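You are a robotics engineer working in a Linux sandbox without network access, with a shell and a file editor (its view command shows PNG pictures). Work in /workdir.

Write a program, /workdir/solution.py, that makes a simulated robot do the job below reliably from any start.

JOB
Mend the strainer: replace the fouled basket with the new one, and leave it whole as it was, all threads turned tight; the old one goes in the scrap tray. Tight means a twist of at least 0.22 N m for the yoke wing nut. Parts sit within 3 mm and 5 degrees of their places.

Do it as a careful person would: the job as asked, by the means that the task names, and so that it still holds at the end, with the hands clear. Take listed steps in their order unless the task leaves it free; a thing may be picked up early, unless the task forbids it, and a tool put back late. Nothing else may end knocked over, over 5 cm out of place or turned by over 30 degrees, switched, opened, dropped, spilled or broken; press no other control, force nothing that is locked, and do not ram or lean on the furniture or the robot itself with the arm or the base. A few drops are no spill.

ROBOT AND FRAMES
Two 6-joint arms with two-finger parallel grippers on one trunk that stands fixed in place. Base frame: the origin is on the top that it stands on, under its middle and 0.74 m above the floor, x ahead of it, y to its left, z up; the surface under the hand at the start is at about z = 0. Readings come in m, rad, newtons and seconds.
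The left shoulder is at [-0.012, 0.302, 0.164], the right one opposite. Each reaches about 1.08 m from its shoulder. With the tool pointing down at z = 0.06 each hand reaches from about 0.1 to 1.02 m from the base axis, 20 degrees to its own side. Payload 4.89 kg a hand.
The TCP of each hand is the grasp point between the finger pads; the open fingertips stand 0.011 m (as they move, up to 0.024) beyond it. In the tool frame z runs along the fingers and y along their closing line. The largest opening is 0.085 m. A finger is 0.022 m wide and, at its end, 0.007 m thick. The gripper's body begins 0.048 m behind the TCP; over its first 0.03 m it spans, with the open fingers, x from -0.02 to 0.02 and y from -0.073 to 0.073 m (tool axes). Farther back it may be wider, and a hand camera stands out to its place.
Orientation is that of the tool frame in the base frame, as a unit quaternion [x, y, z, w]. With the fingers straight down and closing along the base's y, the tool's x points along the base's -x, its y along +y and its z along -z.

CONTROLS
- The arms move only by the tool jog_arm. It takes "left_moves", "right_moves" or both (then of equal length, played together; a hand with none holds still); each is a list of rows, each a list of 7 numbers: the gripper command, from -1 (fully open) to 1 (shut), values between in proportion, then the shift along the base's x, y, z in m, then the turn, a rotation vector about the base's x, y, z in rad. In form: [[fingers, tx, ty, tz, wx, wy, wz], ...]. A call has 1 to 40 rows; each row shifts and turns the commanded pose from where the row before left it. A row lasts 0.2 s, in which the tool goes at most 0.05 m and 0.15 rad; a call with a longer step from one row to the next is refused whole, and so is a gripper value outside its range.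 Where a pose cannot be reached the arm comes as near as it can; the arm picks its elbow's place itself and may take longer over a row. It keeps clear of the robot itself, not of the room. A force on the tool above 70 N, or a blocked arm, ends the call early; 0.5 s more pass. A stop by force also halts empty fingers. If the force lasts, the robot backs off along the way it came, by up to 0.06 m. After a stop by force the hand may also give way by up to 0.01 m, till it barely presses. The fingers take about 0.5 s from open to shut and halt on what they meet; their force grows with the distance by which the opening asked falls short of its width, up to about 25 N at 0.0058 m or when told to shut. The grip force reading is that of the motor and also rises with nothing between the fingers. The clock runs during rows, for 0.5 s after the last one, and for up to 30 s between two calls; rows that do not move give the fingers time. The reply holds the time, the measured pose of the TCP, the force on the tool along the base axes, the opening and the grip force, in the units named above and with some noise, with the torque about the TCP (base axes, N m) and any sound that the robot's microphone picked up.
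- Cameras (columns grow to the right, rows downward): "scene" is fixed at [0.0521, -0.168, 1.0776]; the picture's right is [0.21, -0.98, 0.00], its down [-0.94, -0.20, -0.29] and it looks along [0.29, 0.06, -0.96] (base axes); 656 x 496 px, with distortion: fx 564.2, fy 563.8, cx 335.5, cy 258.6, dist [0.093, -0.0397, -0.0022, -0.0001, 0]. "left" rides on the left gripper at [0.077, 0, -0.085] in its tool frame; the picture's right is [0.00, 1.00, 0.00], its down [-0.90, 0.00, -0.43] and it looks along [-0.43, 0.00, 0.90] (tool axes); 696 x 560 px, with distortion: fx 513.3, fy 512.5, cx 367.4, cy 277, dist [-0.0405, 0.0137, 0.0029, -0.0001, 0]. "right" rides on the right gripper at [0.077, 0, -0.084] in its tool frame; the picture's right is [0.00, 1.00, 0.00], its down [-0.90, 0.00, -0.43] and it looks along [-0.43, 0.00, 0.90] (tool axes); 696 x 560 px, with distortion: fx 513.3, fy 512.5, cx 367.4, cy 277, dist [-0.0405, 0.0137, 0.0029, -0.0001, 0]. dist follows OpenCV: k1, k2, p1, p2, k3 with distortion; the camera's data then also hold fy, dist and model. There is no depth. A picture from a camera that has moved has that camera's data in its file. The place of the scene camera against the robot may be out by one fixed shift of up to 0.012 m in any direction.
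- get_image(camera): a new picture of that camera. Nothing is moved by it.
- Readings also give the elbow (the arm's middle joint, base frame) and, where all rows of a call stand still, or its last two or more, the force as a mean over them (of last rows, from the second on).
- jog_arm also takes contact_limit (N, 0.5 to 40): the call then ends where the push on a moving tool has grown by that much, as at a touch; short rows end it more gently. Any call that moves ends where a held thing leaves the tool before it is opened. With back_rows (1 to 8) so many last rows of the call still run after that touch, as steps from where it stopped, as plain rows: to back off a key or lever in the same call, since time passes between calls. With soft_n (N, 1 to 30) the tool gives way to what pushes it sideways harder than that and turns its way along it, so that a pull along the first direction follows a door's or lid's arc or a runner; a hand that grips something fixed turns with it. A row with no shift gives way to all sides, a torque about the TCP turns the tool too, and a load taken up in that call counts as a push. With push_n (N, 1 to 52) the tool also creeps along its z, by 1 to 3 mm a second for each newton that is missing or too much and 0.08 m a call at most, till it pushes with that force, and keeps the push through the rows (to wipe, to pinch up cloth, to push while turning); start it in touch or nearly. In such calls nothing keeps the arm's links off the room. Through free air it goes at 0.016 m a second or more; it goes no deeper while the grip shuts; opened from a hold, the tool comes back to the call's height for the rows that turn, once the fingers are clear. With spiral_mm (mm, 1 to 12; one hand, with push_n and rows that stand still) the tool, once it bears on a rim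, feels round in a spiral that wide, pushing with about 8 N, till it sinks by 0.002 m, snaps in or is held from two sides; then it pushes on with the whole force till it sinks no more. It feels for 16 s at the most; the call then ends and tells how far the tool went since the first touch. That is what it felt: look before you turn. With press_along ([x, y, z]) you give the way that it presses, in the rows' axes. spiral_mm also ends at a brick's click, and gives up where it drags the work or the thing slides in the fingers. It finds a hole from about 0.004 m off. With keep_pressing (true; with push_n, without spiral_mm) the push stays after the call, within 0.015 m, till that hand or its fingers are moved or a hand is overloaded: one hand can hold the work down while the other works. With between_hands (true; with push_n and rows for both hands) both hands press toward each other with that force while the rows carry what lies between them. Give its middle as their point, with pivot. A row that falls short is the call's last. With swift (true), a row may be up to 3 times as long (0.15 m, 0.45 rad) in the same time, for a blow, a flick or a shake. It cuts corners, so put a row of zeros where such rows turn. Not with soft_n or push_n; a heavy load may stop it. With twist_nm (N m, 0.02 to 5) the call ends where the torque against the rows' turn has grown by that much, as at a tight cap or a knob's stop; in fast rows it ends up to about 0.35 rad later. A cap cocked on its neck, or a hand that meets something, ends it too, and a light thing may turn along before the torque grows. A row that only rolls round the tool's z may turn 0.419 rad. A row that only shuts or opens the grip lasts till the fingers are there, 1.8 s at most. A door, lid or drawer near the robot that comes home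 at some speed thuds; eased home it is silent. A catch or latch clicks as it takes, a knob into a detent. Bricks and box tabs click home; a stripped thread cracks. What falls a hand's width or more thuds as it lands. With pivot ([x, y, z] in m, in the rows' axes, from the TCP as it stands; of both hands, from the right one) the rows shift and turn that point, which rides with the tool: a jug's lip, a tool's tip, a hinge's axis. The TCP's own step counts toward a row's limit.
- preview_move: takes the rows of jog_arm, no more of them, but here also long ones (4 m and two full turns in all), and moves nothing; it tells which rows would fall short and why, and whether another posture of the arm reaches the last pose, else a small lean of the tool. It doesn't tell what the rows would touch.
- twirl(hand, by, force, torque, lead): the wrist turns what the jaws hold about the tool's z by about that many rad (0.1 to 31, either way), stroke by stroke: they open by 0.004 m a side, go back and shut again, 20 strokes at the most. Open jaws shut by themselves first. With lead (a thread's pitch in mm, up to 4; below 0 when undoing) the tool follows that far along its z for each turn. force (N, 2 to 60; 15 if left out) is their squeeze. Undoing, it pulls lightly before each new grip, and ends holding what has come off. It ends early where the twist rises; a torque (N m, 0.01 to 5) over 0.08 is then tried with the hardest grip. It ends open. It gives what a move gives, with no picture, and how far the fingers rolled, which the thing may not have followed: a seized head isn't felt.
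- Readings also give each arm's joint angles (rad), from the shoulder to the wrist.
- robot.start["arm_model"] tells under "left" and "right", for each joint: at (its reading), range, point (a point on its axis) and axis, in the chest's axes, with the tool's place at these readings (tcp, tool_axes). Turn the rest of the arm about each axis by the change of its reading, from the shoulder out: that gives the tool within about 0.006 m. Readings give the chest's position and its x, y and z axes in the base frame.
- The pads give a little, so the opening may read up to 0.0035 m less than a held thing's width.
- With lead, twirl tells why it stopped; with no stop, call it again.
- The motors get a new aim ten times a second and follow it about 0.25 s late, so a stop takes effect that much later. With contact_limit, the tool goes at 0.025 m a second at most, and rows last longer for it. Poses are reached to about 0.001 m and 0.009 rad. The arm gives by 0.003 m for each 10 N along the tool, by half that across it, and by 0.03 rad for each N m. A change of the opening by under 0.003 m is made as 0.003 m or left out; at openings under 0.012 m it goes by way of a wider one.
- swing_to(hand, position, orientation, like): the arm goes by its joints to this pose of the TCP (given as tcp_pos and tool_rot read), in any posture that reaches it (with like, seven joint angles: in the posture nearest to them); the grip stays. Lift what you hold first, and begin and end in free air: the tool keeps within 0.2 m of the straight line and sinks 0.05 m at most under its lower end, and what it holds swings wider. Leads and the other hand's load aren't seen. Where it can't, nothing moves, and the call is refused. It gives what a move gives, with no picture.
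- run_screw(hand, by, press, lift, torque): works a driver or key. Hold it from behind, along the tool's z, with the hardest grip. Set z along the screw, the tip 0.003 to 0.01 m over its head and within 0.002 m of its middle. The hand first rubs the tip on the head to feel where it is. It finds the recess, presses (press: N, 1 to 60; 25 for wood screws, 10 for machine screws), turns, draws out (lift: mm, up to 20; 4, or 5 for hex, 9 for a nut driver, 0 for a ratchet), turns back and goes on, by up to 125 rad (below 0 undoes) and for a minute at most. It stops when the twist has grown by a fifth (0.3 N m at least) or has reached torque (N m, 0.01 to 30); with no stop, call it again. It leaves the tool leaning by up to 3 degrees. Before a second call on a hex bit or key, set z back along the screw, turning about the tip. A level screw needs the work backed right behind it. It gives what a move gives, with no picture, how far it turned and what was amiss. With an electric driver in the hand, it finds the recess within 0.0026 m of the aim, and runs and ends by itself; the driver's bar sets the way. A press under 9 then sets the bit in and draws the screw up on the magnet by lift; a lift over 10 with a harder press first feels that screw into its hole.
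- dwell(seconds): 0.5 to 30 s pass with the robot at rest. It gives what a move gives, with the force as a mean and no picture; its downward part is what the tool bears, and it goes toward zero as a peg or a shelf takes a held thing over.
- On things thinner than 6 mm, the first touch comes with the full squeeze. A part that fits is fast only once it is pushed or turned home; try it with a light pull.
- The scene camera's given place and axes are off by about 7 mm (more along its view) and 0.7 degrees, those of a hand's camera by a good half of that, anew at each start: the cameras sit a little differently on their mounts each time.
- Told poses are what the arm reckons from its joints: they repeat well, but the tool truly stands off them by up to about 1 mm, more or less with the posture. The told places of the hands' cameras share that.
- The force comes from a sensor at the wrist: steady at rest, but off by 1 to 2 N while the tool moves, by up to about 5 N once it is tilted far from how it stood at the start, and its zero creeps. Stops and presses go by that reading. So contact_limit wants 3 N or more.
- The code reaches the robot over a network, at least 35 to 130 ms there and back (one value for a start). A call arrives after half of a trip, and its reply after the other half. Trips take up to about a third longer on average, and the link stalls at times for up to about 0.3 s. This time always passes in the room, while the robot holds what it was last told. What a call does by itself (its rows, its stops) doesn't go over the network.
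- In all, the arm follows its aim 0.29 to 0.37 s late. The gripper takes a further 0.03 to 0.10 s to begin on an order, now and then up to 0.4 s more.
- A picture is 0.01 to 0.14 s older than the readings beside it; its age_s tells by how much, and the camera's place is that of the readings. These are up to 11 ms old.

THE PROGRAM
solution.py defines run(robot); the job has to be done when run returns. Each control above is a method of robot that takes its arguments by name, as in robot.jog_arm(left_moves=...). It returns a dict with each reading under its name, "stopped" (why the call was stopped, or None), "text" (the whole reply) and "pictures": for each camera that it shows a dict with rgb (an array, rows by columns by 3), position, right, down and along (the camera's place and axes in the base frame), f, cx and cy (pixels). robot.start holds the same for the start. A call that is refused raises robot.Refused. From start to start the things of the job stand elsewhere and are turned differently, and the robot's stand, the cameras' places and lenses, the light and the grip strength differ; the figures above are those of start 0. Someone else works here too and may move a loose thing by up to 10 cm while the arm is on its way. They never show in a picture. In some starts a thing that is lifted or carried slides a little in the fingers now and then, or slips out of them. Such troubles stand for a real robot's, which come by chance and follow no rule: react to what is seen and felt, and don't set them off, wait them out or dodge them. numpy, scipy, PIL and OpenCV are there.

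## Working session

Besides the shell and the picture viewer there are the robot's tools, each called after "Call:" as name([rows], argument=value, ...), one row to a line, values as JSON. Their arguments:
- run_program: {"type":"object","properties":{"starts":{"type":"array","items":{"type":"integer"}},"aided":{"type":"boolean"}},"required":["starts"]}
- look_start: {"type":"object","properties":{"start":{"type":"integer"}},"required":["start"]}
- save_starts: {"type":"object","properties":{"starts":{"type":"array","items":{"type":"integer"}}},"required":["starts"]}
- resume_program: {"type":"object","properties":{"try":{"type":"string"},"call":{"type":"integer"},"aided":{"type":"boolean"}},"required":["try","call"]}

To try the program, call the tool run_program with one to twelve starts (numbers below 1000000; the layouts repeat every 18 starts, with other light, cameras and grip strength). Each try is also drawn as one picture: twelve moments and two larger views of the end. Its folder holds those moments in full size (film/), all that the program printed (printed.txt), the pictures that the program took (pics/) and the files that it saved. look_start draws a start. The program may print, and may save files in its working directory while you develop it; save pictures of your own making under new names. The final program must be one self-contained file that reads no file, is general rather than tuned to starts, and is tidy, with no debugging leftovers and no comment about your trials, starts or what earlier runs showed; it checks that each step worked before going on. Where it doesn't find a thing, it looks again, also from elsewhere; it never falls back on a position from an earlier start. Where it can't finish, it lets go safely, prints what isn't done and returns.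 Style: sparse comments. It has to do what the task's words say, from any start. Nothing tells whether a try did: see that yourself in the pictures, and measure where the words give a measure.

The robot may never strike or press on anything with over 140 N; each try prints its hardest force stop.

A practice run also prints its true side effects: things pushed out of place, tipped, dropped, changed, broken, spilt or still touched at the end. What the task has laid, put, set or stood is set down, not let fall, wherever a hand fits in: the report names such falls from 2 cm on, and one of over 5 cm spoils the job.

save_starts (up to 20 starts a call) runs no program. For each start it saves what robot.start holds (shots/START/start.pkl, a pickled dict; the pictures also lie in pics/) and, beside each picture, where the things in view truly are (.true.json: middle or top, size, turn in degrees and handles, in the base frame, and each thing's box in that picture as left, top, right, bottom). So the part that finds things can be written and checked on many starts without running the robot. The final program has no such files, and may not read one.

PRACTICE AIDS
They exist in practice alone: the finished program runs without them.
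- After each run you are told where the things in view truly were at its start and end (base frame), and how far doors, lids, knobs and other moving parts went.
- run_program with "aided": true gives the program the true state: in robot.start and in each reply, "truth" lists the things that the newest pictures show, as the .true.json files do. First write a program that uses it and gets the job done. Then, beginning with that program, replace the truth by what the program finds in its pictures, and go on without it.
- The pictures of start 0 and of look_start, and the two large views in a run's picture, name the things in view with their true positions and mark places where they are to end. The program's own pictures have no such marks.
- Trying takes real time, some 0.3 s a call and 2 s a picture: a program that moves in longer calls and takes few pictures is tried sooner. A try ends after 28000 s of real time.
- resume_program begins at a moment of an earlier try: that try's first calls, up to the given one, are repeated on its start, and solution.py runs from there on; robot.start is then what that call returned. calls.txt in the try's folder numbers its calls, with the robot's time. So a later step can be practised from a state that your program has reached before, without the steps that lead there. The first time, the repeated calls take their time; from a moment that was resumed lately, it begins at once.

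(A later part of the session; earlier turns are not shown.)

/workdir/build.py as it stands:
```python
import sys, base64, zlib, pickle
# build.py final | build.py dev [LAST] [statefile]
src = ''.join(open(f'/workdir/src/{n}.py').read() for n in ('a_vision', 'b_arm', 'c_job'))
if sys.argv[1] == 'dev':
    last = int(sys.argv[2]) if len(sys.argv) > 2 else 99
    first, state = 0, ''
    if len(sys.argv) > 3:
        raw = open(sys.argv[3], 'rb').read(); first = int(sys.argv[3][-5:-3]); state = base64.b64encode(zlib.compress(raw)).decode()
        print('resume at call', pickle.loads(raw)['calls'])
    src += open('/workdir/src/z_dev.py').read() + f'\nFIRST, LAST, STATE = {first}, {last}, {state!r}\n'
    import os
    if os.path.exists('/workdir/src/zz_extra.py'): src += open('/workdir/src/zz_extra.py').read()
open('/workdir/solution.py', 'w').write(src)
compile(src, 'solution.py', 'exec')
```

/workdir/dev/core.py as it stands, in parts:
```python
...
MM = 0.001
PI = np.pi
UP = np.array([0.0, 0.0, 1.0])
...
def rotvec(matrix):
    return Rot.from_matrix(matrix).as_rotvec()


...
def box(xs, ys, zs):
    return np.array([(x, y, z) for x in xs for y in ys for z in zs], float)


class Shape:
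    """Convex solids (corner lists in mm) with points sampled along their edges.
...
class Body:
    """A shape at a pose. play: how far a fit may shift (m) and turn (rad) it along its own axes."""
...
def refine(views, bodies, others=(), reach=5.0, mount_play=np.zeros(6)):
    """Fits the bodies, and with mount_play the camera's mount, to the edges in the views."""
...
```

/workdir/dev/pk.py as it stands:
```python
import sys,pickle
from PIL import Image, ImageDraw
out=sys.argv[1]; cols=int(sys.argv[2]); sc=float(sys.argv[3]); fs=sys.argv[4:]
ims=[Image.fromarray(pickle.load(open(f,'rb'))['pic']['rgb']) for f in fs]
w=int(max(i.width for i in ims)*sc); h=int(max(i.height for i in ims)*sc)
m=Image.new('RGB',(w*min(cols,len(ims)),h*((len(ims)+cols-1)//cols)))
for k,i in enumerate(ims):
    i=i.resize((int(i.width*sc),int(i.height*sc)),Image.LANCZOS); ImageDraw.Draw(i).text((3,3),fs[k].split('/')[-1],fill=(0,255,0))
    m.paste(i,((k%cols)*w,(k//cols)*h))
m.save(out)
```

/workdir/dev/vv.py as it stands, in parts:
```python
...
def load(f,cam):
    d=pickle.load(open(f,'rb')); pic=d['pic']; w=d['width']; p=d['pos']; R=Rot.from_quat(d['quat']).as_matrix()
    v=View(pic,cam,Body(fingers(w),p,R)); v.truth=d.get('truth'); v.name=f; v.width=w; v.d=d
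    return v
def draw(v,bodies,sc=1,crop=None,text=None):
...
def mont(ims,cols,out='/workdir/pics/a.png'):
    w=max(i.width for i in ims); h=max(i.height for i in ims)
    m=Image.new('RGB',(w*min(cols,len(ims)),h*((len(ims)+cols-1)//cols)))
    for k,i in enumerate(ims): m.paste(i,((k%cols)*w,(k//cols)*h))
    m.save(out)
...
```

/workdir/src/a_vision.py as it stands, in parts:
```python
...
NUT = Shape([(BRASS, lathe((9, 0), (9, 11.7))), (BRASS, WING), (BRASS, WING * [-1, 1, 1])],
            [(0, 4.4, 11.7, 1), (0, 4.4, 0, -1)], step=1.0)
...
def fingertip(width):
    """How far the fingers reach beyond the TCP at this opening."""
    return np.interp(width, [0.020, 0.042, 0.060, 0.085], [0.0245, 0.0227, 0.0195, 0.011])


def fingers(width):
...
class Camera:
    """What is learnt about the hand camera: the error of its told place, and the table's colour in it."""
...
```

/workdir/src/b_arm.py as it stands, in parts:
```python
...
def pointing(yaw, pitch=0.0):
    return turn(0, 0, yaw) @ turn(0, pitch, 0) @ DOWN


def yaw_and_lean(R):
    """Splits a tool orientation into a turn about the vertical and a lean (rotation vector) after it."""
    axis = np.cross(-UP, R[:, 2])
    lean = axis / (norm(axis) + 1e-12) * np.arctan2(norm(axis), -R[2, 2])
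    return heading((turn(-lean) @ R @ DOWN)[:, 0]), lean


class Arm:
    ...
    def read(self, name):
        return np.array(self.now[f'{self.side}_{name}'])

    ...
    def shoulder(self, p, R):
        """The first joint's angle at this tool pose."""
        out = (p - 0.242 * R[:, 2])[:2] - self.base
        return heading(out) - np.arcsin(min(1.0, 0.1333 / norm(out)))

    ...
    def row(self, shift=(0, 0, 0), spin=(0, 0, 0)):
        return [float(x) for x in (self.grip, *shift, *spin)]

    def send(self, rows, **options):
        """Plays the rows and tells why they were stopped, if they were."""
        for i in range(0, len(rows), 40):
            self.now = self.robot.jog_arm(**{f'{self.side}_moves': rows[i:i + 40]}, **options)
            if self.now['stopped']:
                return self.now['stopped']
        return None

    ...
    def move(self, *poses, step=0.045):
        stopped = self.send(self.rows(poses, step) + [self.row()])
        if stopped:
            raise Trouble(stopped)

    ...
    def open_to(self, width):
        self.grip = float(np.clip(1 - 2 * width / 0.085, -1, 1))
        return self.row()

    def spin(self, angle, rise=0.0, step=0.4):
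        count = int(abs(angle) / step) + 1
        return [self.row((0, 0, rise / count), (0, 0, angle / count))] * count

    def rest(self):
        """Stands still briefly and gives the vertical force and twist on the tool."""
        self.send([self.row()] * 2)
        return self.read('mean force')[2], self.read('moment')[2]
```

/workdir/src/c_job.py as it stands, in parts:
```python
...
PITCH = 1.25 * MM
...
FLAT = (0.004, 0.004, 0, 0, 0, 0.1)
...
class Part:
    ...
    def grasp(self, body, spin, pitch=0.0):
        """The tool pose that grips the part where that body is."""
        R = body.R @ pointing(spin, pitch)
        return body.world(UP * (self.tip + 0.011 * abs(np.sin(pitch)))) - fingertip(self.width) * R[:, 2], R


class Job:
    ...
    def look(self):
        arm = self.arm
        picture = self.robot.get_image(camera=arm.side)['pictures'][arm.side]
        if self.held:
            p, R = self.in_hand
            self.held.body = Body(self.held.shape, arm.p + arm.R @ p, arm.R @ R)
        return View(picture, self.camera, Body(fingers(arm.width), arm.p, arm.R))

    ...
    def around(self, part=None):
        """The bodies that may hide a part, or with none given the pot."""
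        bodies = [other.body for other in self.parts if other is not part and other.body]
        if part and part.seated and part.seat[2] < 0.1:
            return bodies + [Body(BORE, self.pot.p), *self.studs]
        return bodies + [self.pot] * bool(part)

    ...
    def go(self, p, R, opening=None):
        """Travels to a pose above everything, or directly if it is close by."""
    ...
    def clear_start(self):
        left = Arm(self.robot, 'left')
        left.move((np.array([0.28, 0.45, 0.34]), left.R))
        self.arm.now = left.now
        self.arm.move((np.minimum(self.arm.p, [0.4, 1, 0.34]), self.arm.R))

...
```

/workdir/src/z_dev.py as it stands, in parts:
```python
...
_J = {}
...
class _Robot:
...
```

```bash
cd /workdir; cut -c1-260 runs/014_start34/log.txt | head -120; python3 dev/pk.py pics/a.png 3 0.8 runs/014_start34/v00[89].pkl runs/014_start34/v010.pkl
```

```text
   2 t4.0 n4 g-1.0 d[-86.    0.  -85.1] w[0. 0. 0.]  -> p[ 399.5 -281.1  339.6] F[0.1 0.  0.3] M0.00 w85.3 j6 0.02  
[   4.0 c2] == step 1 survey
[   4.0 c2] >> survey
   3 t5.7 n5 g-1.0 d[-86.2 -18.9   1.4] w[-0.  25.7 -0. ]  -> p[ 313.4 -299.6  342. ] F[-0.2 -0.8  1.2] M-0.03 w85.3 j6 -0.04  
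[   5.7 c4] look 1
   5 t13.9 n10 g-1.0 d[ -0.1 349.6  -1. ] w[-0.2  0.1  0.1]  -> p[313.4  49.7 340.4] F[-0.5 -1.   0.9] M-0.05 w85.3 j6 0.64  
[  13.9 c6] look 2
   7 t18.6 n15 g-1.0 d[  19.9 -569.7    0.6] w[-0.1 -0.  -0.2]  -> p[ 332.8 -520.4  340.6] F[-0.8 -0.2  1.1] M0.01 w85.3 j6 -0.56  
[  18.6 c8] look 3
   9 t22.3 n15 g-1.0 d[-43.1 413.5 -30.6] w[-21.5 -25.9 -94.8]  -> p[ 289.2 -107.1  310. ] F[ 0.2 -0.2  0.5] M0.00 w85.3 j6 2.30  
[  22.3 c10] look 4
   11 t25.6 n13 g-1.0 d[  0.5   0.2 -60. ] w[ 0.1  0.4 87.7]  -> p[ 289.5 -107.   249.8] F[-0.1  0.   0.4] M0.00 w85.3 j6 0.77  
[  25.6 c12] look 5
   13 t28.9 n13 g-1.0 d[ 0.2  0.1 30.2] w[ 0.5 -0.  88.1]  -> p[ 289.3 -107.3  279.8] F[ 0.3  0.1 -0.5] M-0.02 w85.3 j6 -0.77  
[  28.9 c14] look 6
   15 t32.1 n13 g-1.0 d[  0.4   0.4 -39.8] w[ 0.3 -0.1 88. ]  -> p[ 289.9 -107.   240.4] F[-0.2 -0.2  0.2] M0.00 w85.3 j6 -2.31  
[  32.1 c16] look 7
[  32.1 c16]   camera [-1.1  0.7  4.7 -5.4  6.5 -5.4] 
      [ 285.7 -165.   171. ] y-96.5 t0.0 s0.57/2500 | err [ 0.7  0.  -0.5] a0 tilt0 
      [298.9 -49.4 171. ] y-96.4 t0.0 s0.56/2434 | err [ 0.9  0.6 -0.5] a1 tilt0 
      [ 292.3 -107.2  159. ] y-96.5 t0.0 s0.66/3951 | err [ 1.3  0.8 -0.1] a1 tilt0 
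      [ 292.4 -107.1  119. ] y-96.9 t0.0 s0.51/4823 | err [1.4 0.9 0. ] a0 tilt0 
      [ 363.7 -333.6    0. ] y-35.0 t0.0 s0.50/1010 | err [-2.3 -0.6 -0.7] a1 tilt0
[  32.1 c16] == step 2 remove wing nut
[  32.1 c16] >> unscrew wing nut
[  32.1 c16] >> seize wing nut
   18 t40.9 n37 g-0.3 d[ -4.2 -58.   -7.9] w[  -0.9    0.  -262.3]  -> p[ 286.4 -164.9  232.5] F[-0.4 -0.2  0. ] M0.00 w56.1 j6 2.12  
[  40.9 c19] look 8
[  40.9 c19]   pot [ 292.4 -107.2    0. ] y-96.6 t0.0 s0.61/522  | err [ 1.4  0.8 -0. ] a0 tilt0 studs [('[-0.  0.]', 0.46), ('[0. 0.]', 0.0)]
[  40.9 c19]   see wing nut True [ 285.7 -164.8  171. ] y-96.5 t0.0 s0.44/614  | err [ 0.7  0.2 -0.5] a1 tilt0
   20 t42.1 n2 g-0.3 d[-0.7  0.1 -0. ] w[-0.2 -0.2  0.1]  -> p[ 285.1 -165.2  232.5] F[ 0.4 -0.1 -0.1] M0.00 w56.1 j6 2.12  
   21 t44.5 n9 g-0.3 d[  0.6   0.4 -35. ] w[0. 0. 0.] [('contact_limit', 5)] -> p[ 286.1 -164.8  197.5] F[-0.2 -0.5  0.2] M0.00 w56.1 j6 2.12  
[  44.5 c22] look 9
[  44.5 c22]   pot [ 292.3 -107.3    0. ] y-96.5 t0.0 s0.61/468  | err [ 1.3  0.7 -0. ] a0 tilt0 studs [('[-0. -0.]', 0.49), ('[0. 0.]', 0.0)]
[  44.5 c22]   see wing nut True [ 285.7 -164.9  171. ] y-96.5 t0.0 s0.56/781  | err [ 0.7  0.1 -0.5] a1 tilt0
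   23 t45.6 n2 g-0.3 d[-0.4 -0.1 -0. ] w[ 0.   0.5 -0.3]  -> p[ 286.2 -164.8  197.5] F[-0.1 -0.1  0.6] M0.00 w56.1 j6 2.13  
   24 t46.6 n2 g-0.3 d[-0.5 -0.1 -0. ] w[ 0.2 -0.   0.2]  -> p[ 285.2 -165.1  197.5] F[-0.3 -0.3  0.1] M-0.01 w56.1 j6 2.12  
   25 t47.6 n2 g-0.3 d[ 0.5  0.2 -0. ] w[-0.3 -0.1  0.2]  -> p[ 286.1 -164.7  197.9] F[0.  0.5 0.4] M-0.01 w56.1 j6 2.12  
   26 t48.7 n2 g-0.3 d[-0.4 -0.2 -0.4] w[ 0.2 -0.  -0.3]  -> p[ 285.3 -164.9  197.6] F[ 0.2 -0.1  0.1] M0.00 w56.1 j6 2.13  
   27 t49.9 n1 g1.0 d[0. 0. 0.] w[0. 0. 0.]  -> p[ 284.9 -164.9  197.9] F[-1.5  0.   1.2] M0.00 w18.1 j6 2.13  
   28 t52.3 n8 g1.0 d[0.  0.  0.6] w[  0.   0. 180.] [('twist_nm', 1.2)] -> p[ 284.6 -165.6  198.7] F[-4.4 -1.6  0.7] M-0.04 w18.1 j6 -1.01  
   29 t56.7 n11 g1.0 d[ 1.1  0.7 -0.6] w[   0.    0. -180.]  -> p[ 284.8 -164.5  197.8] F[-7.   0.6  1.6] M0.01 w18.1 j6 2.13  
   30 t59.0 n8 g1.0 d[0.  0.  0.6] w[  0.   0. 180.] [('twist_nm', 1.2)] -> p[ 284.9 -166.   198.3] F[-5.4 -6.1  1.5] M-0.05 w18.1 j6 -1.02  
   31 t63.3 n11 g1.0 d[0.8 1.1 0.4] w[   0.    0. -180.]  -> p[ 285.2 -162.9  199. ] F[-7.3  0.3  1.4] M-0.01 w18.1 j6 2.13  
   32 t65.6 n8 g1.0 d[0.  0.  0.6] w[  0.   0. 180.] [('twist_nm', 1.2)] -> p[ 286.9 -166.6  199.2] F[ -3.9 -12.8   2. ] M-0.02 w17.6 j6 -1.01  
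   33 t69.8 n11 g1.0 d[-1.2  1.7  0.2] w[   0.    0. -180.]  -> p[ 287.3 -161.7  200.3] F[ 4.7 -1.4  0.9] M0.03 w17.6 j6 2.14  
   34 t72.0 n8 g1.0 d[0.  0.  0.6] w[  0.   0. 180.] [('twist_nm', 1.2)] -> p[ 288.1 -167.3  202.1] F[  4.7 -20.9   5.7] M-0.06 w17.6 j6 -1.00  
   35 t76.6 n11 g1.0 d[-2.4  2.4 -2.1] w[   0.    0. -180.]  -> p[ 287.  -159.8  199.8] F[11.  -1.6  2.6] M0.08 w17.6 j6 2.15  
   36 t78.8 n8 g1.0 d[0.  0.  0.6] w[  0.   0. 180.] [('twist_nm', 1.2)] -> p[ 285.7 -164.9  201. ] F[  4.9 -21.5   5.6] M-0.03 w18.1 j6 -0.99  
   37 t83.2 n11 g1.0 d[-0.   0.  -0.4] w[   0.    0. -180.]  -> p[ 286.2 -159.5  199.8] F[ 7.8 -1.4  1.5] M0.04 w18.1 j6 2.15  
   38 t85.4 n8 g1.0 d[0.  0.  0.6] w[  0.   0. 180.] [('twist_nm', 1.2)] -> p[ 285.  -165.4  202.7] F[  3.1 -24.7   9.4] M-0.07 w18.1 j6 -0.99  
   39 t90.2 n11 g1.0 d[ 0.7  0.5 -1.5] w[   0.    0. -180.]  -> p[ 285.8 -159.5  198.9] F[ 4.1 -3.   2. ] M-0.02 w18.1 j6 2.14  
   40 t92.4 n8 g1.0 d[0.  0.  0.6] w[  0.   0. 180.] [('twist_nm', 1.2)] -> p[ 286.5 -165.2  201.9] F[  4.8 -23.8   8.8] M-0.09 w18.1 j6 -0.99  
   41 t97.0 n11 g1.0 d[-0.8  0.3 -0. ] w[   0.    0. -180.]  -> p[ 286.3 -159.   200.1] F[10.1 -0.8  1. ] M0.02 w18.1 j6 2.15  
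   42 t99.5 n8 g1.0 d[0.  0.  0.6] w[  0.   0. 180.] [('twist_nm', 1.2)] -> p[ 285.1 -164.5  202.4] F[  3.8 -22.6   7.4] M-0.06 w18.1 j6 -0.99  
   43 t104.2 n11 g1.0 d[ 0.6 -0.4  0.1] w[   0.    0. -180.]  -> p[ 286.  -159.1  200.2] F[ 6.7 -0.6  0.8] M-0.01 w18.1 j6 2.15  
   44 t106.4 n8 g1.0 d[0.  0.  0.6] w[  0.   0. 180.] [('twist_nm', 1.2)] -> p[ 285.7 -164.5  203.6] F[  3.5 -22.4   6.4] M-0.05 w18.1 j6 -0.99  
   45 t111.1 n11 g1.0 d[-0.  -0.4 -0.5] w[   0.    0. -180.]  -> p[ 286.3 -159.8  201.1] F[ 5.8 -1.   0.7] M0.03 w18.1 j6 2.15  
   46 t113.3 n8 g1.0 d[0.  0.  0.6] w[  0.   0. 180.] [('twist_nm', 1.2)] -> p[ 286.  -164.7  203.6] F[  3.6 -22.2   6.7] M-0.07 w18.1 j6 -0.99  
   47 t118.0 n11 g1.0 d[-0.3 -0.2  0.1] w[   0.    0. -180.]  -> p[ 286.3 -159.6  201.3] F[ 7.9 -1.   0.1] M0.00 w18.1 j6 2.15  
   48 t120.2 n8 g1.0 d[0.  0.  0.6] w[  0.   0. 180.] [('twist_nm', 1.2)] -> p[ 285.6 -164.5  203.8] F[  4.2 -22.7   6.6] M-0.08 w18.1 j6 -0.99  
   49 t125.0 n11 g1.0 d[ 0.1 -0.4  0.6] w[   0.    0. -180.]  -> p[ 286.1 -159.8  203.5] F[ 5.6 -0.7  0.7] M-0.01 w18.1 j6 2.15  
   50 t127.2 n8 g1.0 d[0.  0.  0.6] w[  0.   0. 180.] [('twist_nm', 1.2)] -> p[ 285.3 -165.4  204.8] F[  2.9 -21.    5.8] M-0.06 w18.1 j6 -0.99  
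   51 t132.0 n11 g1.0 d[0.4 0.5 0.2] w[   0.    0. -180.]  -> p[ 286.3 -159.5  204.2] F[ 4.9 -0.9  0.2] M-0.01 w18.1 j6 2.14  
   52 t134.2 n8 g1.0 d[0.  0.  0.6] w[  0.   0. 180.] [('twist_nm', 1.2)] -> p[ 285.6 -164.2  206.1] F[  0.9 -21.1   5.8] M-0.04 w18.1 j6 -0.99  
   53 t135.2 n2 g1.0 d[0. 0. 5.] w[0. 0. 0.] [('contact_limit', 3.5)] -> p[ 285.3 -166.6  205.6] F[-0.5 -9.2 -1.1] M0.00 w18.1 j6 -1.00 stopped in row 2 (right hand): the force on the tool changed by as much as was asked; the commanded pose now lies on the row
   54 t136.2 n2 g1.0 d[0.3 2.4 0.5] w[0. 0. 0.]  -> p[ 285.7 -166.1  205.9] F[ -2.2 -15.1  -0.2] M0.00 w18.1 j6 -1.00  
   55 t140.8 n11 g1.0 d[-0.   1.2 -0.4] w[   0.    0. -180.]  -> p[ 286.  -160.9  207. ] F[ 1.6 -0.1  0.4] M0.00 w18.1 j6 2.13  
   56 t143.1 n8 g1.0 d[0.  0.  0.6] w[  0.   0. 180.] [('twist_nm', 1.2)] -> p[ 285.5 -164.9  206.9] F[ -1.8 -16.9   2.7] M-0.01 w18.1 j6 -0.99  
   57 t144.1 n2 g1.0 d[0. 0. 5.] w[0. 0. 0.] [('contact_limit', 3.5)] -> p[ 285.5 -165.   206.9] F[-0.3 -2.   0.3] M-0.01 w18.1 j6 -0.99 stopped in row 2 (right hand): the force on the tool changed by as much as was asked; the commanded pose now lies on the ro
   58 t145.1 n2 g1.0 d[0.  0.1 0. ] w[0. 0. 0.]  -> p[ 285.5 -165.   206.9] F[-0.1 -2.   0.4] M-0.01 w18.1 j6 -0.99  
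   59 t148.9 n11 g1.0 d[ 0.2  0.1 -1.4] w[   0.    0. -180.]  -> p[ 286.3 -164.5  205.6] F[-0.4 -0.4  0.1] M0.00 w18.1 j6 2.11  
   60 t151.2 n8 g1.0 d[0.  0.  0.6] w[  0.   0. 180.] [('twist_nm', 1.2)] -> p[ 285.8 -162.9  206.4] F[-1.7  6.4  0. ] M0.01 w18.1 j6 -1.00  
   61 t152.2 n2 g1.0 d[0. 0. 5.] w[0. 0. 0.] [('contact_limit', 3.5)] -> p[ 285.8 -163.1  210.6] F[ 0.1  3.4 -1.4] M0.00 w18.1 j6 -1.00  
[ 152.2 c61] >> lift wing nut
   62 t153.9 n5 g1.0 d[ 0.  0. 17.] w[0. 0. 0.] [('contact_limit', 6)] -> p[ 286.  -164.5  228.5] F[ 0.  -0.3 -0.2] M-0.01 w18.1 j6 -0.99  
[ 153.9 c62]   spot [415.  30.   0.]
[ 153.9 c62] >> set_down wing nut
   64 t157.1 n13 g1.0 d[ 129.1  194.5 -152. ] w[  1.5  -0.7 -53.4]  -> p[414.6  29.8  76.2] F[-0.2  0.3  0.3] M0.00 w18.1 j6 0.14  
[ 157.1 c65] look 10
[ 157.1 c65] !! see_held the wing nut is not seen in the fingers
[ 157.1 c65] !! set_down the wing nut is not seen in the fingers
[ 157.1 c65] >> recover
   66 t160.3 n10 g1.0 d[ 0.  0. 40.] w[0. 0. 0.] [('contact_limit', 12)] -> p[414.5  29.8 116.6] F[ 0.1  0.1 -0.8] M-0.02 w18.1 j6 0.14  
[ 160.3 c66]   spot [415.  30.   0.]
[ 160.3 c66] >> set_down wing nut
   68 t161.3 n2 g1.0 d[  0.6   0.2 -40.1] w[ 0.2 -0.2 -0.1]  -> p[415.4  30.2  76.4] F[ 0.3 -0.2  0.2] M0.00 w18.1 j6 0.14  
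[ 161.3 c69] look 11
[ 161.3 c69] !! see_held the wing nut is not seen in the fingers
[ 161.3 c69] !! set_down the wing nut is not seen in the fingers
[ 161.3 c69] >> recover
   70 t164.7 n11 g1.0 d[ 0.  0. 40.] w[0. 0. 0.] [('contact_limit', 12)] -> p[415.   30.3 116.3] F[ 0.   0.2 -0.4] M-0.01 w18.1 j6 0.14  
[ 164.7 c70]   spot [415.  30.   0.]
[ 164.7 c70] >> set_down wing nut
   72 t165.8 n2 g1.0 d[  0.1  -0.3 -39.8] w[ 0.1 -0.1 -0.1]  -> p[415.2  30.2  76.1] F[-0.2 -0.2  0.2] M0.01 w18.1 j6 0.14  
[ 165.8 c73] look 12
[ 165.8 c73] !! see_held the wing nut is not seen in the fingers
[ 165.8 c73] !! set_down the wing nut is not seen in the fingers
[ 165.8 c73] >> recover
   74 t169.1 n11 g1.0 d[ 0.  0. 40.] w[0. 0. 0.] [('contact_limit', 12)] -> p[415.1  30.  116.1] F[-0.3  0.1 -0.5] M-0.01 w18.1 j6 0.14  
[ 169.1 c74]   spot [415.  30.   0.]
[ 169.1 c74] >> set_down wing nut
   76 t170.2 n2 g1.0 d[ -0.    0.  -39.6] w[-0.3  0.1 -0.1]  -> p[415.6  30.4  76.4] F[ 0.  -0.3  0.5] M0.00 w18.1 j6 0.15  
[ 170.2 c77] look 13
[ 170.2 c77] !! see_held the wing nut is not seen in the fingers
[ 170.2 c77] !! set_down the wing nut is not seen in the fingers
[ 170.2 c77] >> recover
   78 t173.5 n11 g1.0 d[ 0.  0. 40.] w[0. 0. 0.] [('contact_limit', 12)] -> p[415.1  30.  116. ] F[ 0.2 -0.4 -0.4] M-0.01 w18.1 j6 0.15  
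   79 t175.3 n6 g1.0 d[  0.   0. 214.] w[0. 0. 0.]  -> p[415.2  30.  329.6] F[ 0.   0.2 -0.5] M0.00 w18.1 j6 0.15  
[ 175.3 c79] end cpu 10
```

View /workdir/pics/a.png

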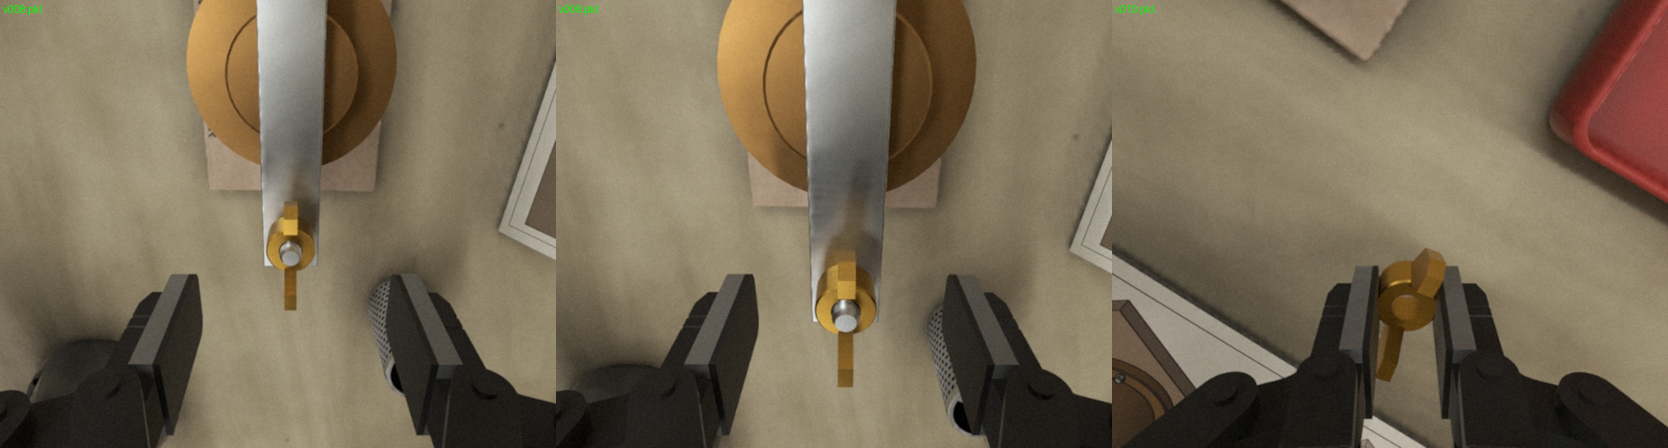

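```bash
cd /workdir/dev && cat >> vv.py <<'E'
def loadr(f):
    cam=Camera(); v=load(f,cam); cam.error=v.d['error'].copy(); cam.table=v.d['table']; return v
E
cat > t5.py <<'E'
from vv import *
ims=[]
for n in (7,9,10):
    v=loadr(f'/workdir/runs/014_start34/v{n:03d}.pkl')
    if n==7: v.camera.error=loadr('/workdir/runs/014_start34/v009.pkl').camera.error
    y=v.width/2/MM; tip=fingertip(v.width)/MM
    pads=Shape([(None,box((-11,11),(y,y+7),(tip-37.5,tip))*[1,s,1]) for s in (1,-1)],step=1)
    b=Body(pads,v.hand.p,v.hand.R); v.hand=Body(fingers(0.085),[0,0,5.])
    ims.append(draw(v,[b],2,(367,420,640,240)))
    print(v.width,v.camera.error*1000)
mont(ims,1)
E
python3 t5.py
cat > /workdir/src/zz_extra.py <<'E'
def run(robot):
    _J.update(calls=0, n=0, step=0)
    job = _J['job'] = Job(_Robot(robot)); a = job.arm
    job.clear_start()
    job.go(np.array([0.286, -0.165, 0.25]), pointing(1.45 - PI))
    p0 = a.p; c = np.zeros(3)
    def st(d, n=1, still=1, **k):
        nonlocal c
        d = np.array(d) * MM; c = c + d
        a.send([a.row(d / n)] * n + [a.row()] * still, **k)
        print(np.round(c*1000, 1), np.round((a.p - p0 - c) * 1000, 1), np.round(rotvec(a.R @ pointing(1.45-PI).T)*1000), (a.read('joint angles')*1000).astype(int) % 100, k or '')
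    for i in range(3): st((0, 0, 0))
    for i in range(5): st((0.3, 0, 0))
    for i in range(5): st((-0.3, 0, 0))
    for i in range(2): st((0, 0, 0), still=4)
    for i in range(4): st((0, 0.3, 0))
    for i in range(4): st((0, -0.3, 0))
    for i in range(2): st((0, 0, 10)); st((0, 0, -10))
    for i in range(2): st((0, 0, 10), 4); st((0, 0, -10), 4, contact_limit=4)
    for i in range(2): st((3, 0, 0)); st((-3, 0, 0)); st((0, 3, 0)); st((0, -3, 0))
    for s in (1, -1, 1, -1):
        a.send(a.spin(s * PI / 2)); print('spin', np.round((a.p - p0 - c) * 1000, 1))
E
cd /workdir; python3 build.py dev
```

```text
0.0853 [-1.0876  0.6964  4.671  -5.4415  6.4535 -5.4113]
0.0561 [-1.0876  0.6964  4.671  -5.4415  6.4535 -5.4113]
0.0181 [-1.0876  0.6964  4.671  -5.4415  6.4535 -5.4113]
```

View /workdir/pics/a.png

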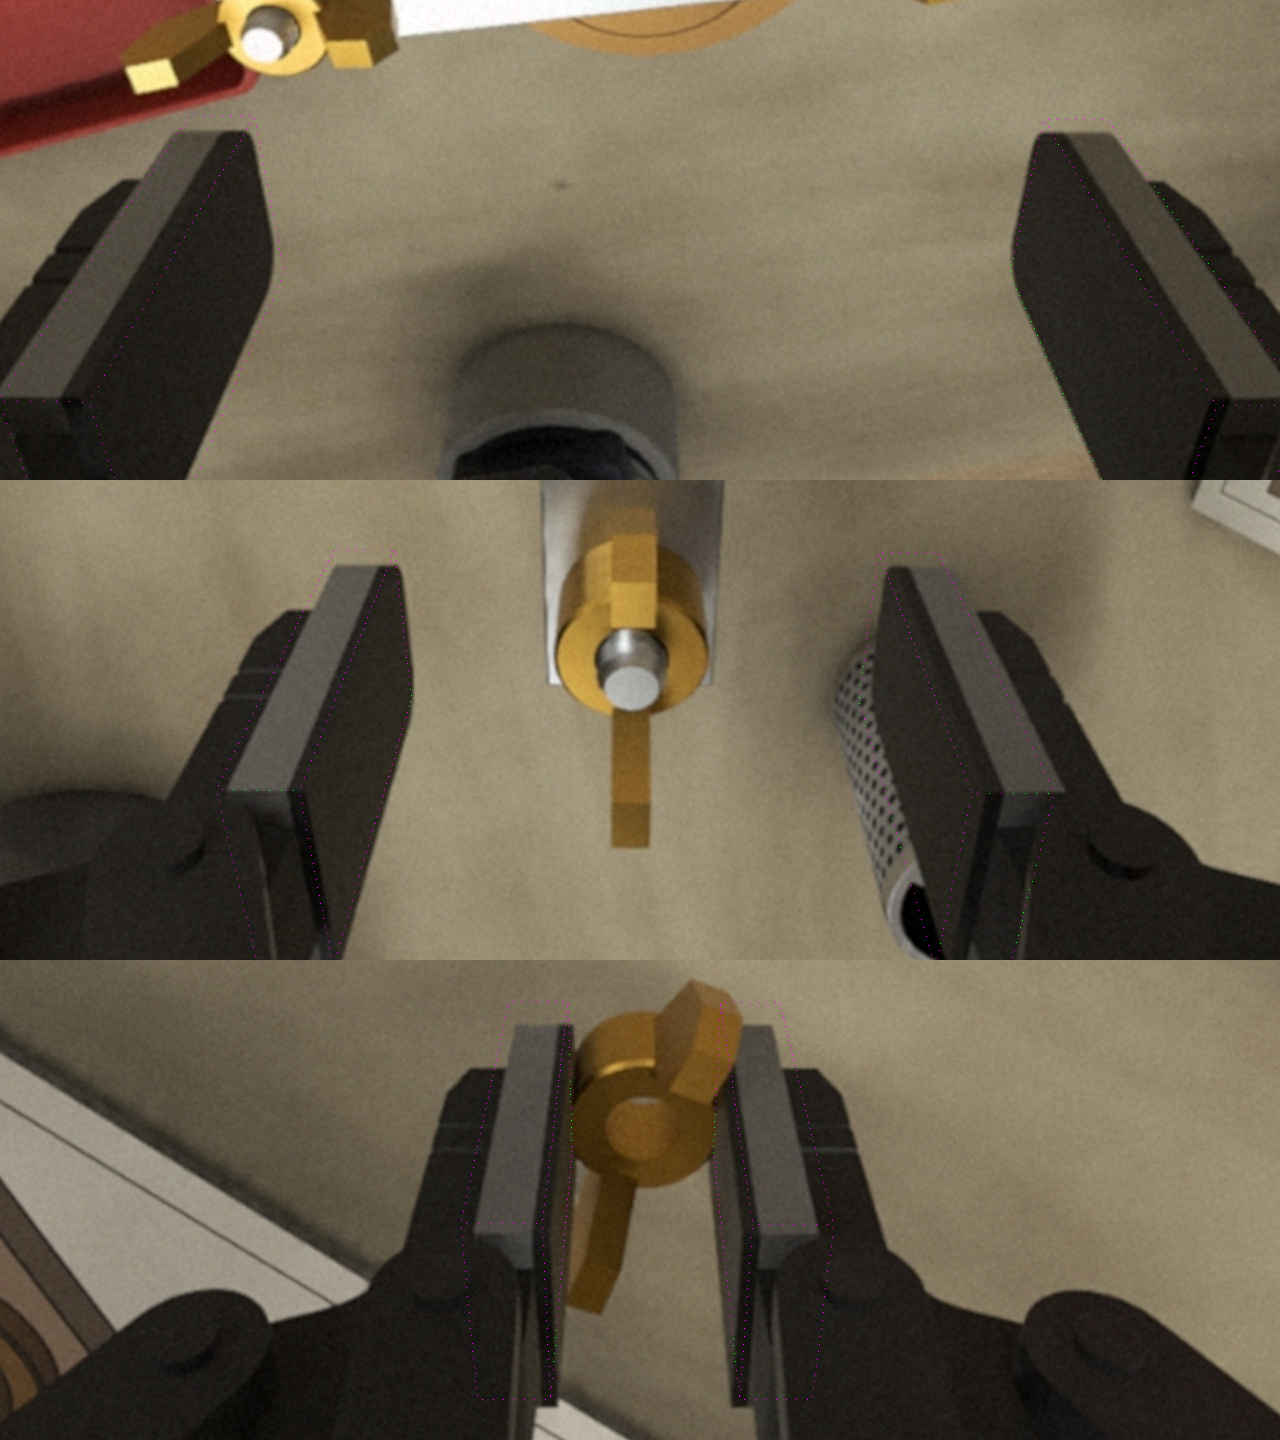

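Call:
run_program(starts=[34])

```text
start 34: the program ran to its end; ended at 56 s after 46 calls; force stops 0; side effects: none; picture: runs/015_start34/film.png
truly, at the start (base frame, m): strainer pot middle [0.291, -0.108, 0.094], turned -97.0 degrees; new basket middle [0.366, -0.333, 0.061], turned 144.0 degrees; strainer lid middle [0.291, -0.108, 0.139], turned -97.0 degrees; clamp yoke middle [0.291, -0.108, 0.165], turned -97.0 degrees; yoke wing nut middle [0.298, -0.05, 0.183], turned -97.0 degrees; yoke wing nut middle [0.285, -0.165, 0.183], turned -97.0 degrees; scrap tray top [0.276, 0.133, 0.004], turned -87.0 degrees; leaflet middle [0.587, -0.08, 0.133], turned -102.0 degrees; scrap tray middle [0.276, 0.133, 0.015], turned -87.0 degrees
truly, at the end (base frame, m): strainer pot middle [0.291, -0.108, 0.094], turned -97.0 degrees; new basket middle [0.366, -0.333, 0.061], turned 144.0 degrees; strainer lid middle [0.291, -0.108, 0.139], turned -97.0 degrees; clamp yoke middle [0.291, -0.108, 0.165], turned -97.0 degrees; yoke wing nut middle [0.298, -0.05, 0.183], turned -97.0 degrees; yoke wing nut middle [0.285, -0.165, 0.183], turned -97.0 degrees; scrap tray top [0.276, 0.133, 0.004], turned -87.0 degrees; leaflet middle [0.587, -0.08, 0.133], turned -102.0 degrees; scrap tray middle [0.276, 0.133, 0.015], turned -87.0 degrees
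 0 45 21 69 33] 
[0.6 0.  0. ] [-0.5  0.   0.1] [ 2.  4. -1.] [42 78  0 45 21 69 33] 
[0.9 0.  0. ] [ 0.4 -0.6  0.2] [ 2.  4. -1.] [36 78  0 45 21 69 29] 
[1.2 0.  0. ] [ 0.1 -0.6  0.2] [ 2.  4. -1.] [36 78  0 45 21 69 29] 
[1.5 0.  0. ] [-0.2 -0.6  0.1] [ 2.  4. -1.] [36 78  0 45 21 69 29] 
[1.2 0.  0. ] [ 0.1 -0.6  0.1] [ 2.  4. -1.] [36 78  0 45 21 69 29] 
[0.9 0.  0. ] [ 0.4 -0.6  0.1] [ 2.  4. -1.] [36 78  0 45 21 69 29] 
[0.6 0.  0. ] [ 0.7 -0.6  0.1] [ 2.  4. -1.] [36 78  0 45 21 69 29] 
[0.3 0.  0. ] [-0.2  0.2 -0.1] [ 2.  4. -1.] [42 78  0 45 21 69 33] 
[0. 0. 0.] [ 0.1  0.2 -0.1] [ 2.  4. -1.] [42 78  0 45 21 69 33] 
[0. 0. 0.] [ 0.1  0.2 -0.1] [ 2.  4. -1.] [42 78  0 45 21 69 33] 
[0. 0. 0.] [ 0.1  0.2 -0.1] [ 2.  4. -1.] [42 78  0 45 21 69 33] 
[0.  0.3 0. ] [ 0.1 -0.1 -0.1] [ 2.  4. -1.] [42 78  0 45 21 69 33] 
[0.  0.6 0. ] [ 0.1 -0.4 -0.1] [ 2.  4. -1.] [42 78  0 45 21 69 33] 
[0.  0.9 0. ] [ 0.1 -0.7 -0.1] [ 2.  4. -1.] [42 78  0 45 21 69 33] 
[0.  1.2 0. ] [-0.3 -0.3 -0.2] [ 2.  4. -1.] [43 79  0 45 21 69 36] 
[0.  0.9 0. ] [-0.3 -0.  -0.2] [ 2.  4. -1.] [43 79  0 45 21 69 36] 
[0.  0.6 0. ] [ 0.1 -0.6 -0.1] [ 2.  4. -1.] [42 78  0 45 21 69 33] 
[0.  0.3 0. ] [ 0.1 -0.3 -0.1] [ 2.  4. -1.] [42 78  0 45 21 69 33] 
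[0. 0. 0.] [ 0.1 -0.  -0.1] [ 2.  4. -1.] [42 78  0 45 21 69 33] 
[ 0.  0. 10.] [ 0.1  0.1 -0. ] [ 2.  4. -1.] [42 74  0 21 93 69 33] 
[0. 0. 0.] [-0.   0.2 -0.1] [ 2.  4. -1.] [42 78  0 45 21 69 33] 
[ 0.  0. 10.] [-0.   0.2  0.1] [ 2.  4. -1.] [42 74  0 21 93 69 33] 
[0. 0. 0.] [0.2 0.2 0.1] [ 2.  4. -1.] [42 78  0 45 21 69 33] 
[ 0.  0. 10.] [-0.   0.1 -0.1] [ 2.  4. -1.] [42 72  0 22 93 69 33] 
[0. 0. 0.] [0.2 0.2 0.2] [ 2.  4. -1.] [42 78  0 45 21 69 33] {'contact_limit': 4}
[ 0.  0. 10.] [-0.1  0.2 -0.1] [ 2.  4. -1.] [42 72  0 22 93 69 33] 
[0. 0. 0.] [0.2 0.2 0. ] [ 2.  4. -1.] [42 78  0 45 21 69 33] {'contact_limit': 4}
[3. 0. 0.] [-0.4 -0.2  0. ] [ 2.  4. -1.] [36 81  0 42 23 69 28] 
[0. 0. 0.] [0.3 0.2 0.1] [ 1.  1. -1.] [40 78  0 45 21 69 33] 
[0. 3. 0.] [ 0.4 -0.1 -0.2] [ 2.  4. -1.] [49 85  0 42 23 69 40] 
[0. 0. 0.] [ 0.   0.4 -0.1] [ 2.  4. -1.] [42 78  0 45 21 69 33] 
[3. 0. 0.] [ 0.1  0.  -0.3] [ 2.  4. -1.] [36 85  0 42 23 69 28] 
[0. 0. 0.] [ 0.2  0.2 -0.1] [ 1.  1. -1.] [42 78  0 45 21 69 33] 
[0. 3. 0.] [ 0.4 -0.6 -0.3] [ 2.  4. -1.] [47 83  0 42 24 69 40] 
[0. 0. 0.] [ 0.2  0.1 -0.2] [ 2.  4. -1.] [40 78  0 45 21 67 33] 
spin [ 0.1  0.2 -0.2]
spin [ 0.2  0.2 -0.3]
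spin [ 0.   0.3 -0.4]
spin [ 0.1  0.3 -0.5]
```

```bash
cd /workdir && cat > src/zz_extra.py <<'E'
def _exp(job, nut):
    a = job.arm
    p, R = nut.grasp(nut.body, 0)
    R = pointing(a.shoulder(p, R) - 2.13); R = pointing(nut.body.yaw + PI * round((yaw_and_lean(R)[0] - nut.body.yaw) / PI))
    job.go(p + UP * 0.03, R, 0.056); a.move((p, R), step=0.01)
    def see(tag):
        v = job.look(); b = Body(NUT, nut.body.p, nut.body.R, FLAT); refine([v], [b], job.around(nut), reach=6)
        y=v.hand.shape; w=a.width/2/MM; tip=fingertip(a.width)/MM-1.5
        pads=[Body(Shape([(None,box((-11,11),(w,w+7),(tip-36,tip))*[1,s,1])],step=1), a.p, a.R, (0,.002,.002,0,0,0)) for s in (1,-1)]
        v.hand=Body(y,[0,0,5.]); refine([v], pads, reach=5)
        f = a.rest()
        print(tag, 'tcp', a.p*1000, 'nut', b.p[:2]*1000, round(b.score,2), 'rel', ((b.p-a.p)@a.R)[:2]*1000, 'pads', *[((q.p-a.p)@a.R)[1:]*1000 for q in pads], 'cam', (v.told_p-a.p)@a.R*1000, 'F', a.read('mean force'))
    for i in range(4):
        see('open'); a.send(a.spin(PI/2 if i<3 else -1.5*PI)+[a.row()])
    for i in range(2):
        a.send([a.open_to(0)]); see('shut'); a.send([a.open_to(0.056)]); see('open'); a.send(a.spin(PI*(1-2*i))+[a.row()])
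    a.send([a.open_to(0)]); see('shut')
    for i in range(2):
        a.send(a.spin(PI/2, PITCH/4)); see('turned')
    a.send([a.open_to(0.056)]); see('open')
    raise SystemExit
Job.remove = _exp
_run = run
def run(robot):
    try: _run(robot)
    except SystemExit: pass
E
python3 build.py dev 2 runs/014_start34/state02.pk; sed -n 14,19p runs/014_start34/calls.txt | cut -c1-150
```

```text
resume at call 16
14 28.9 s get_image
15 32.1 s jog_arm
16 32.2 s get_image
17 32.9 s preview_move
18 40.9 s jog_arm
19 41.0 s get_image
```

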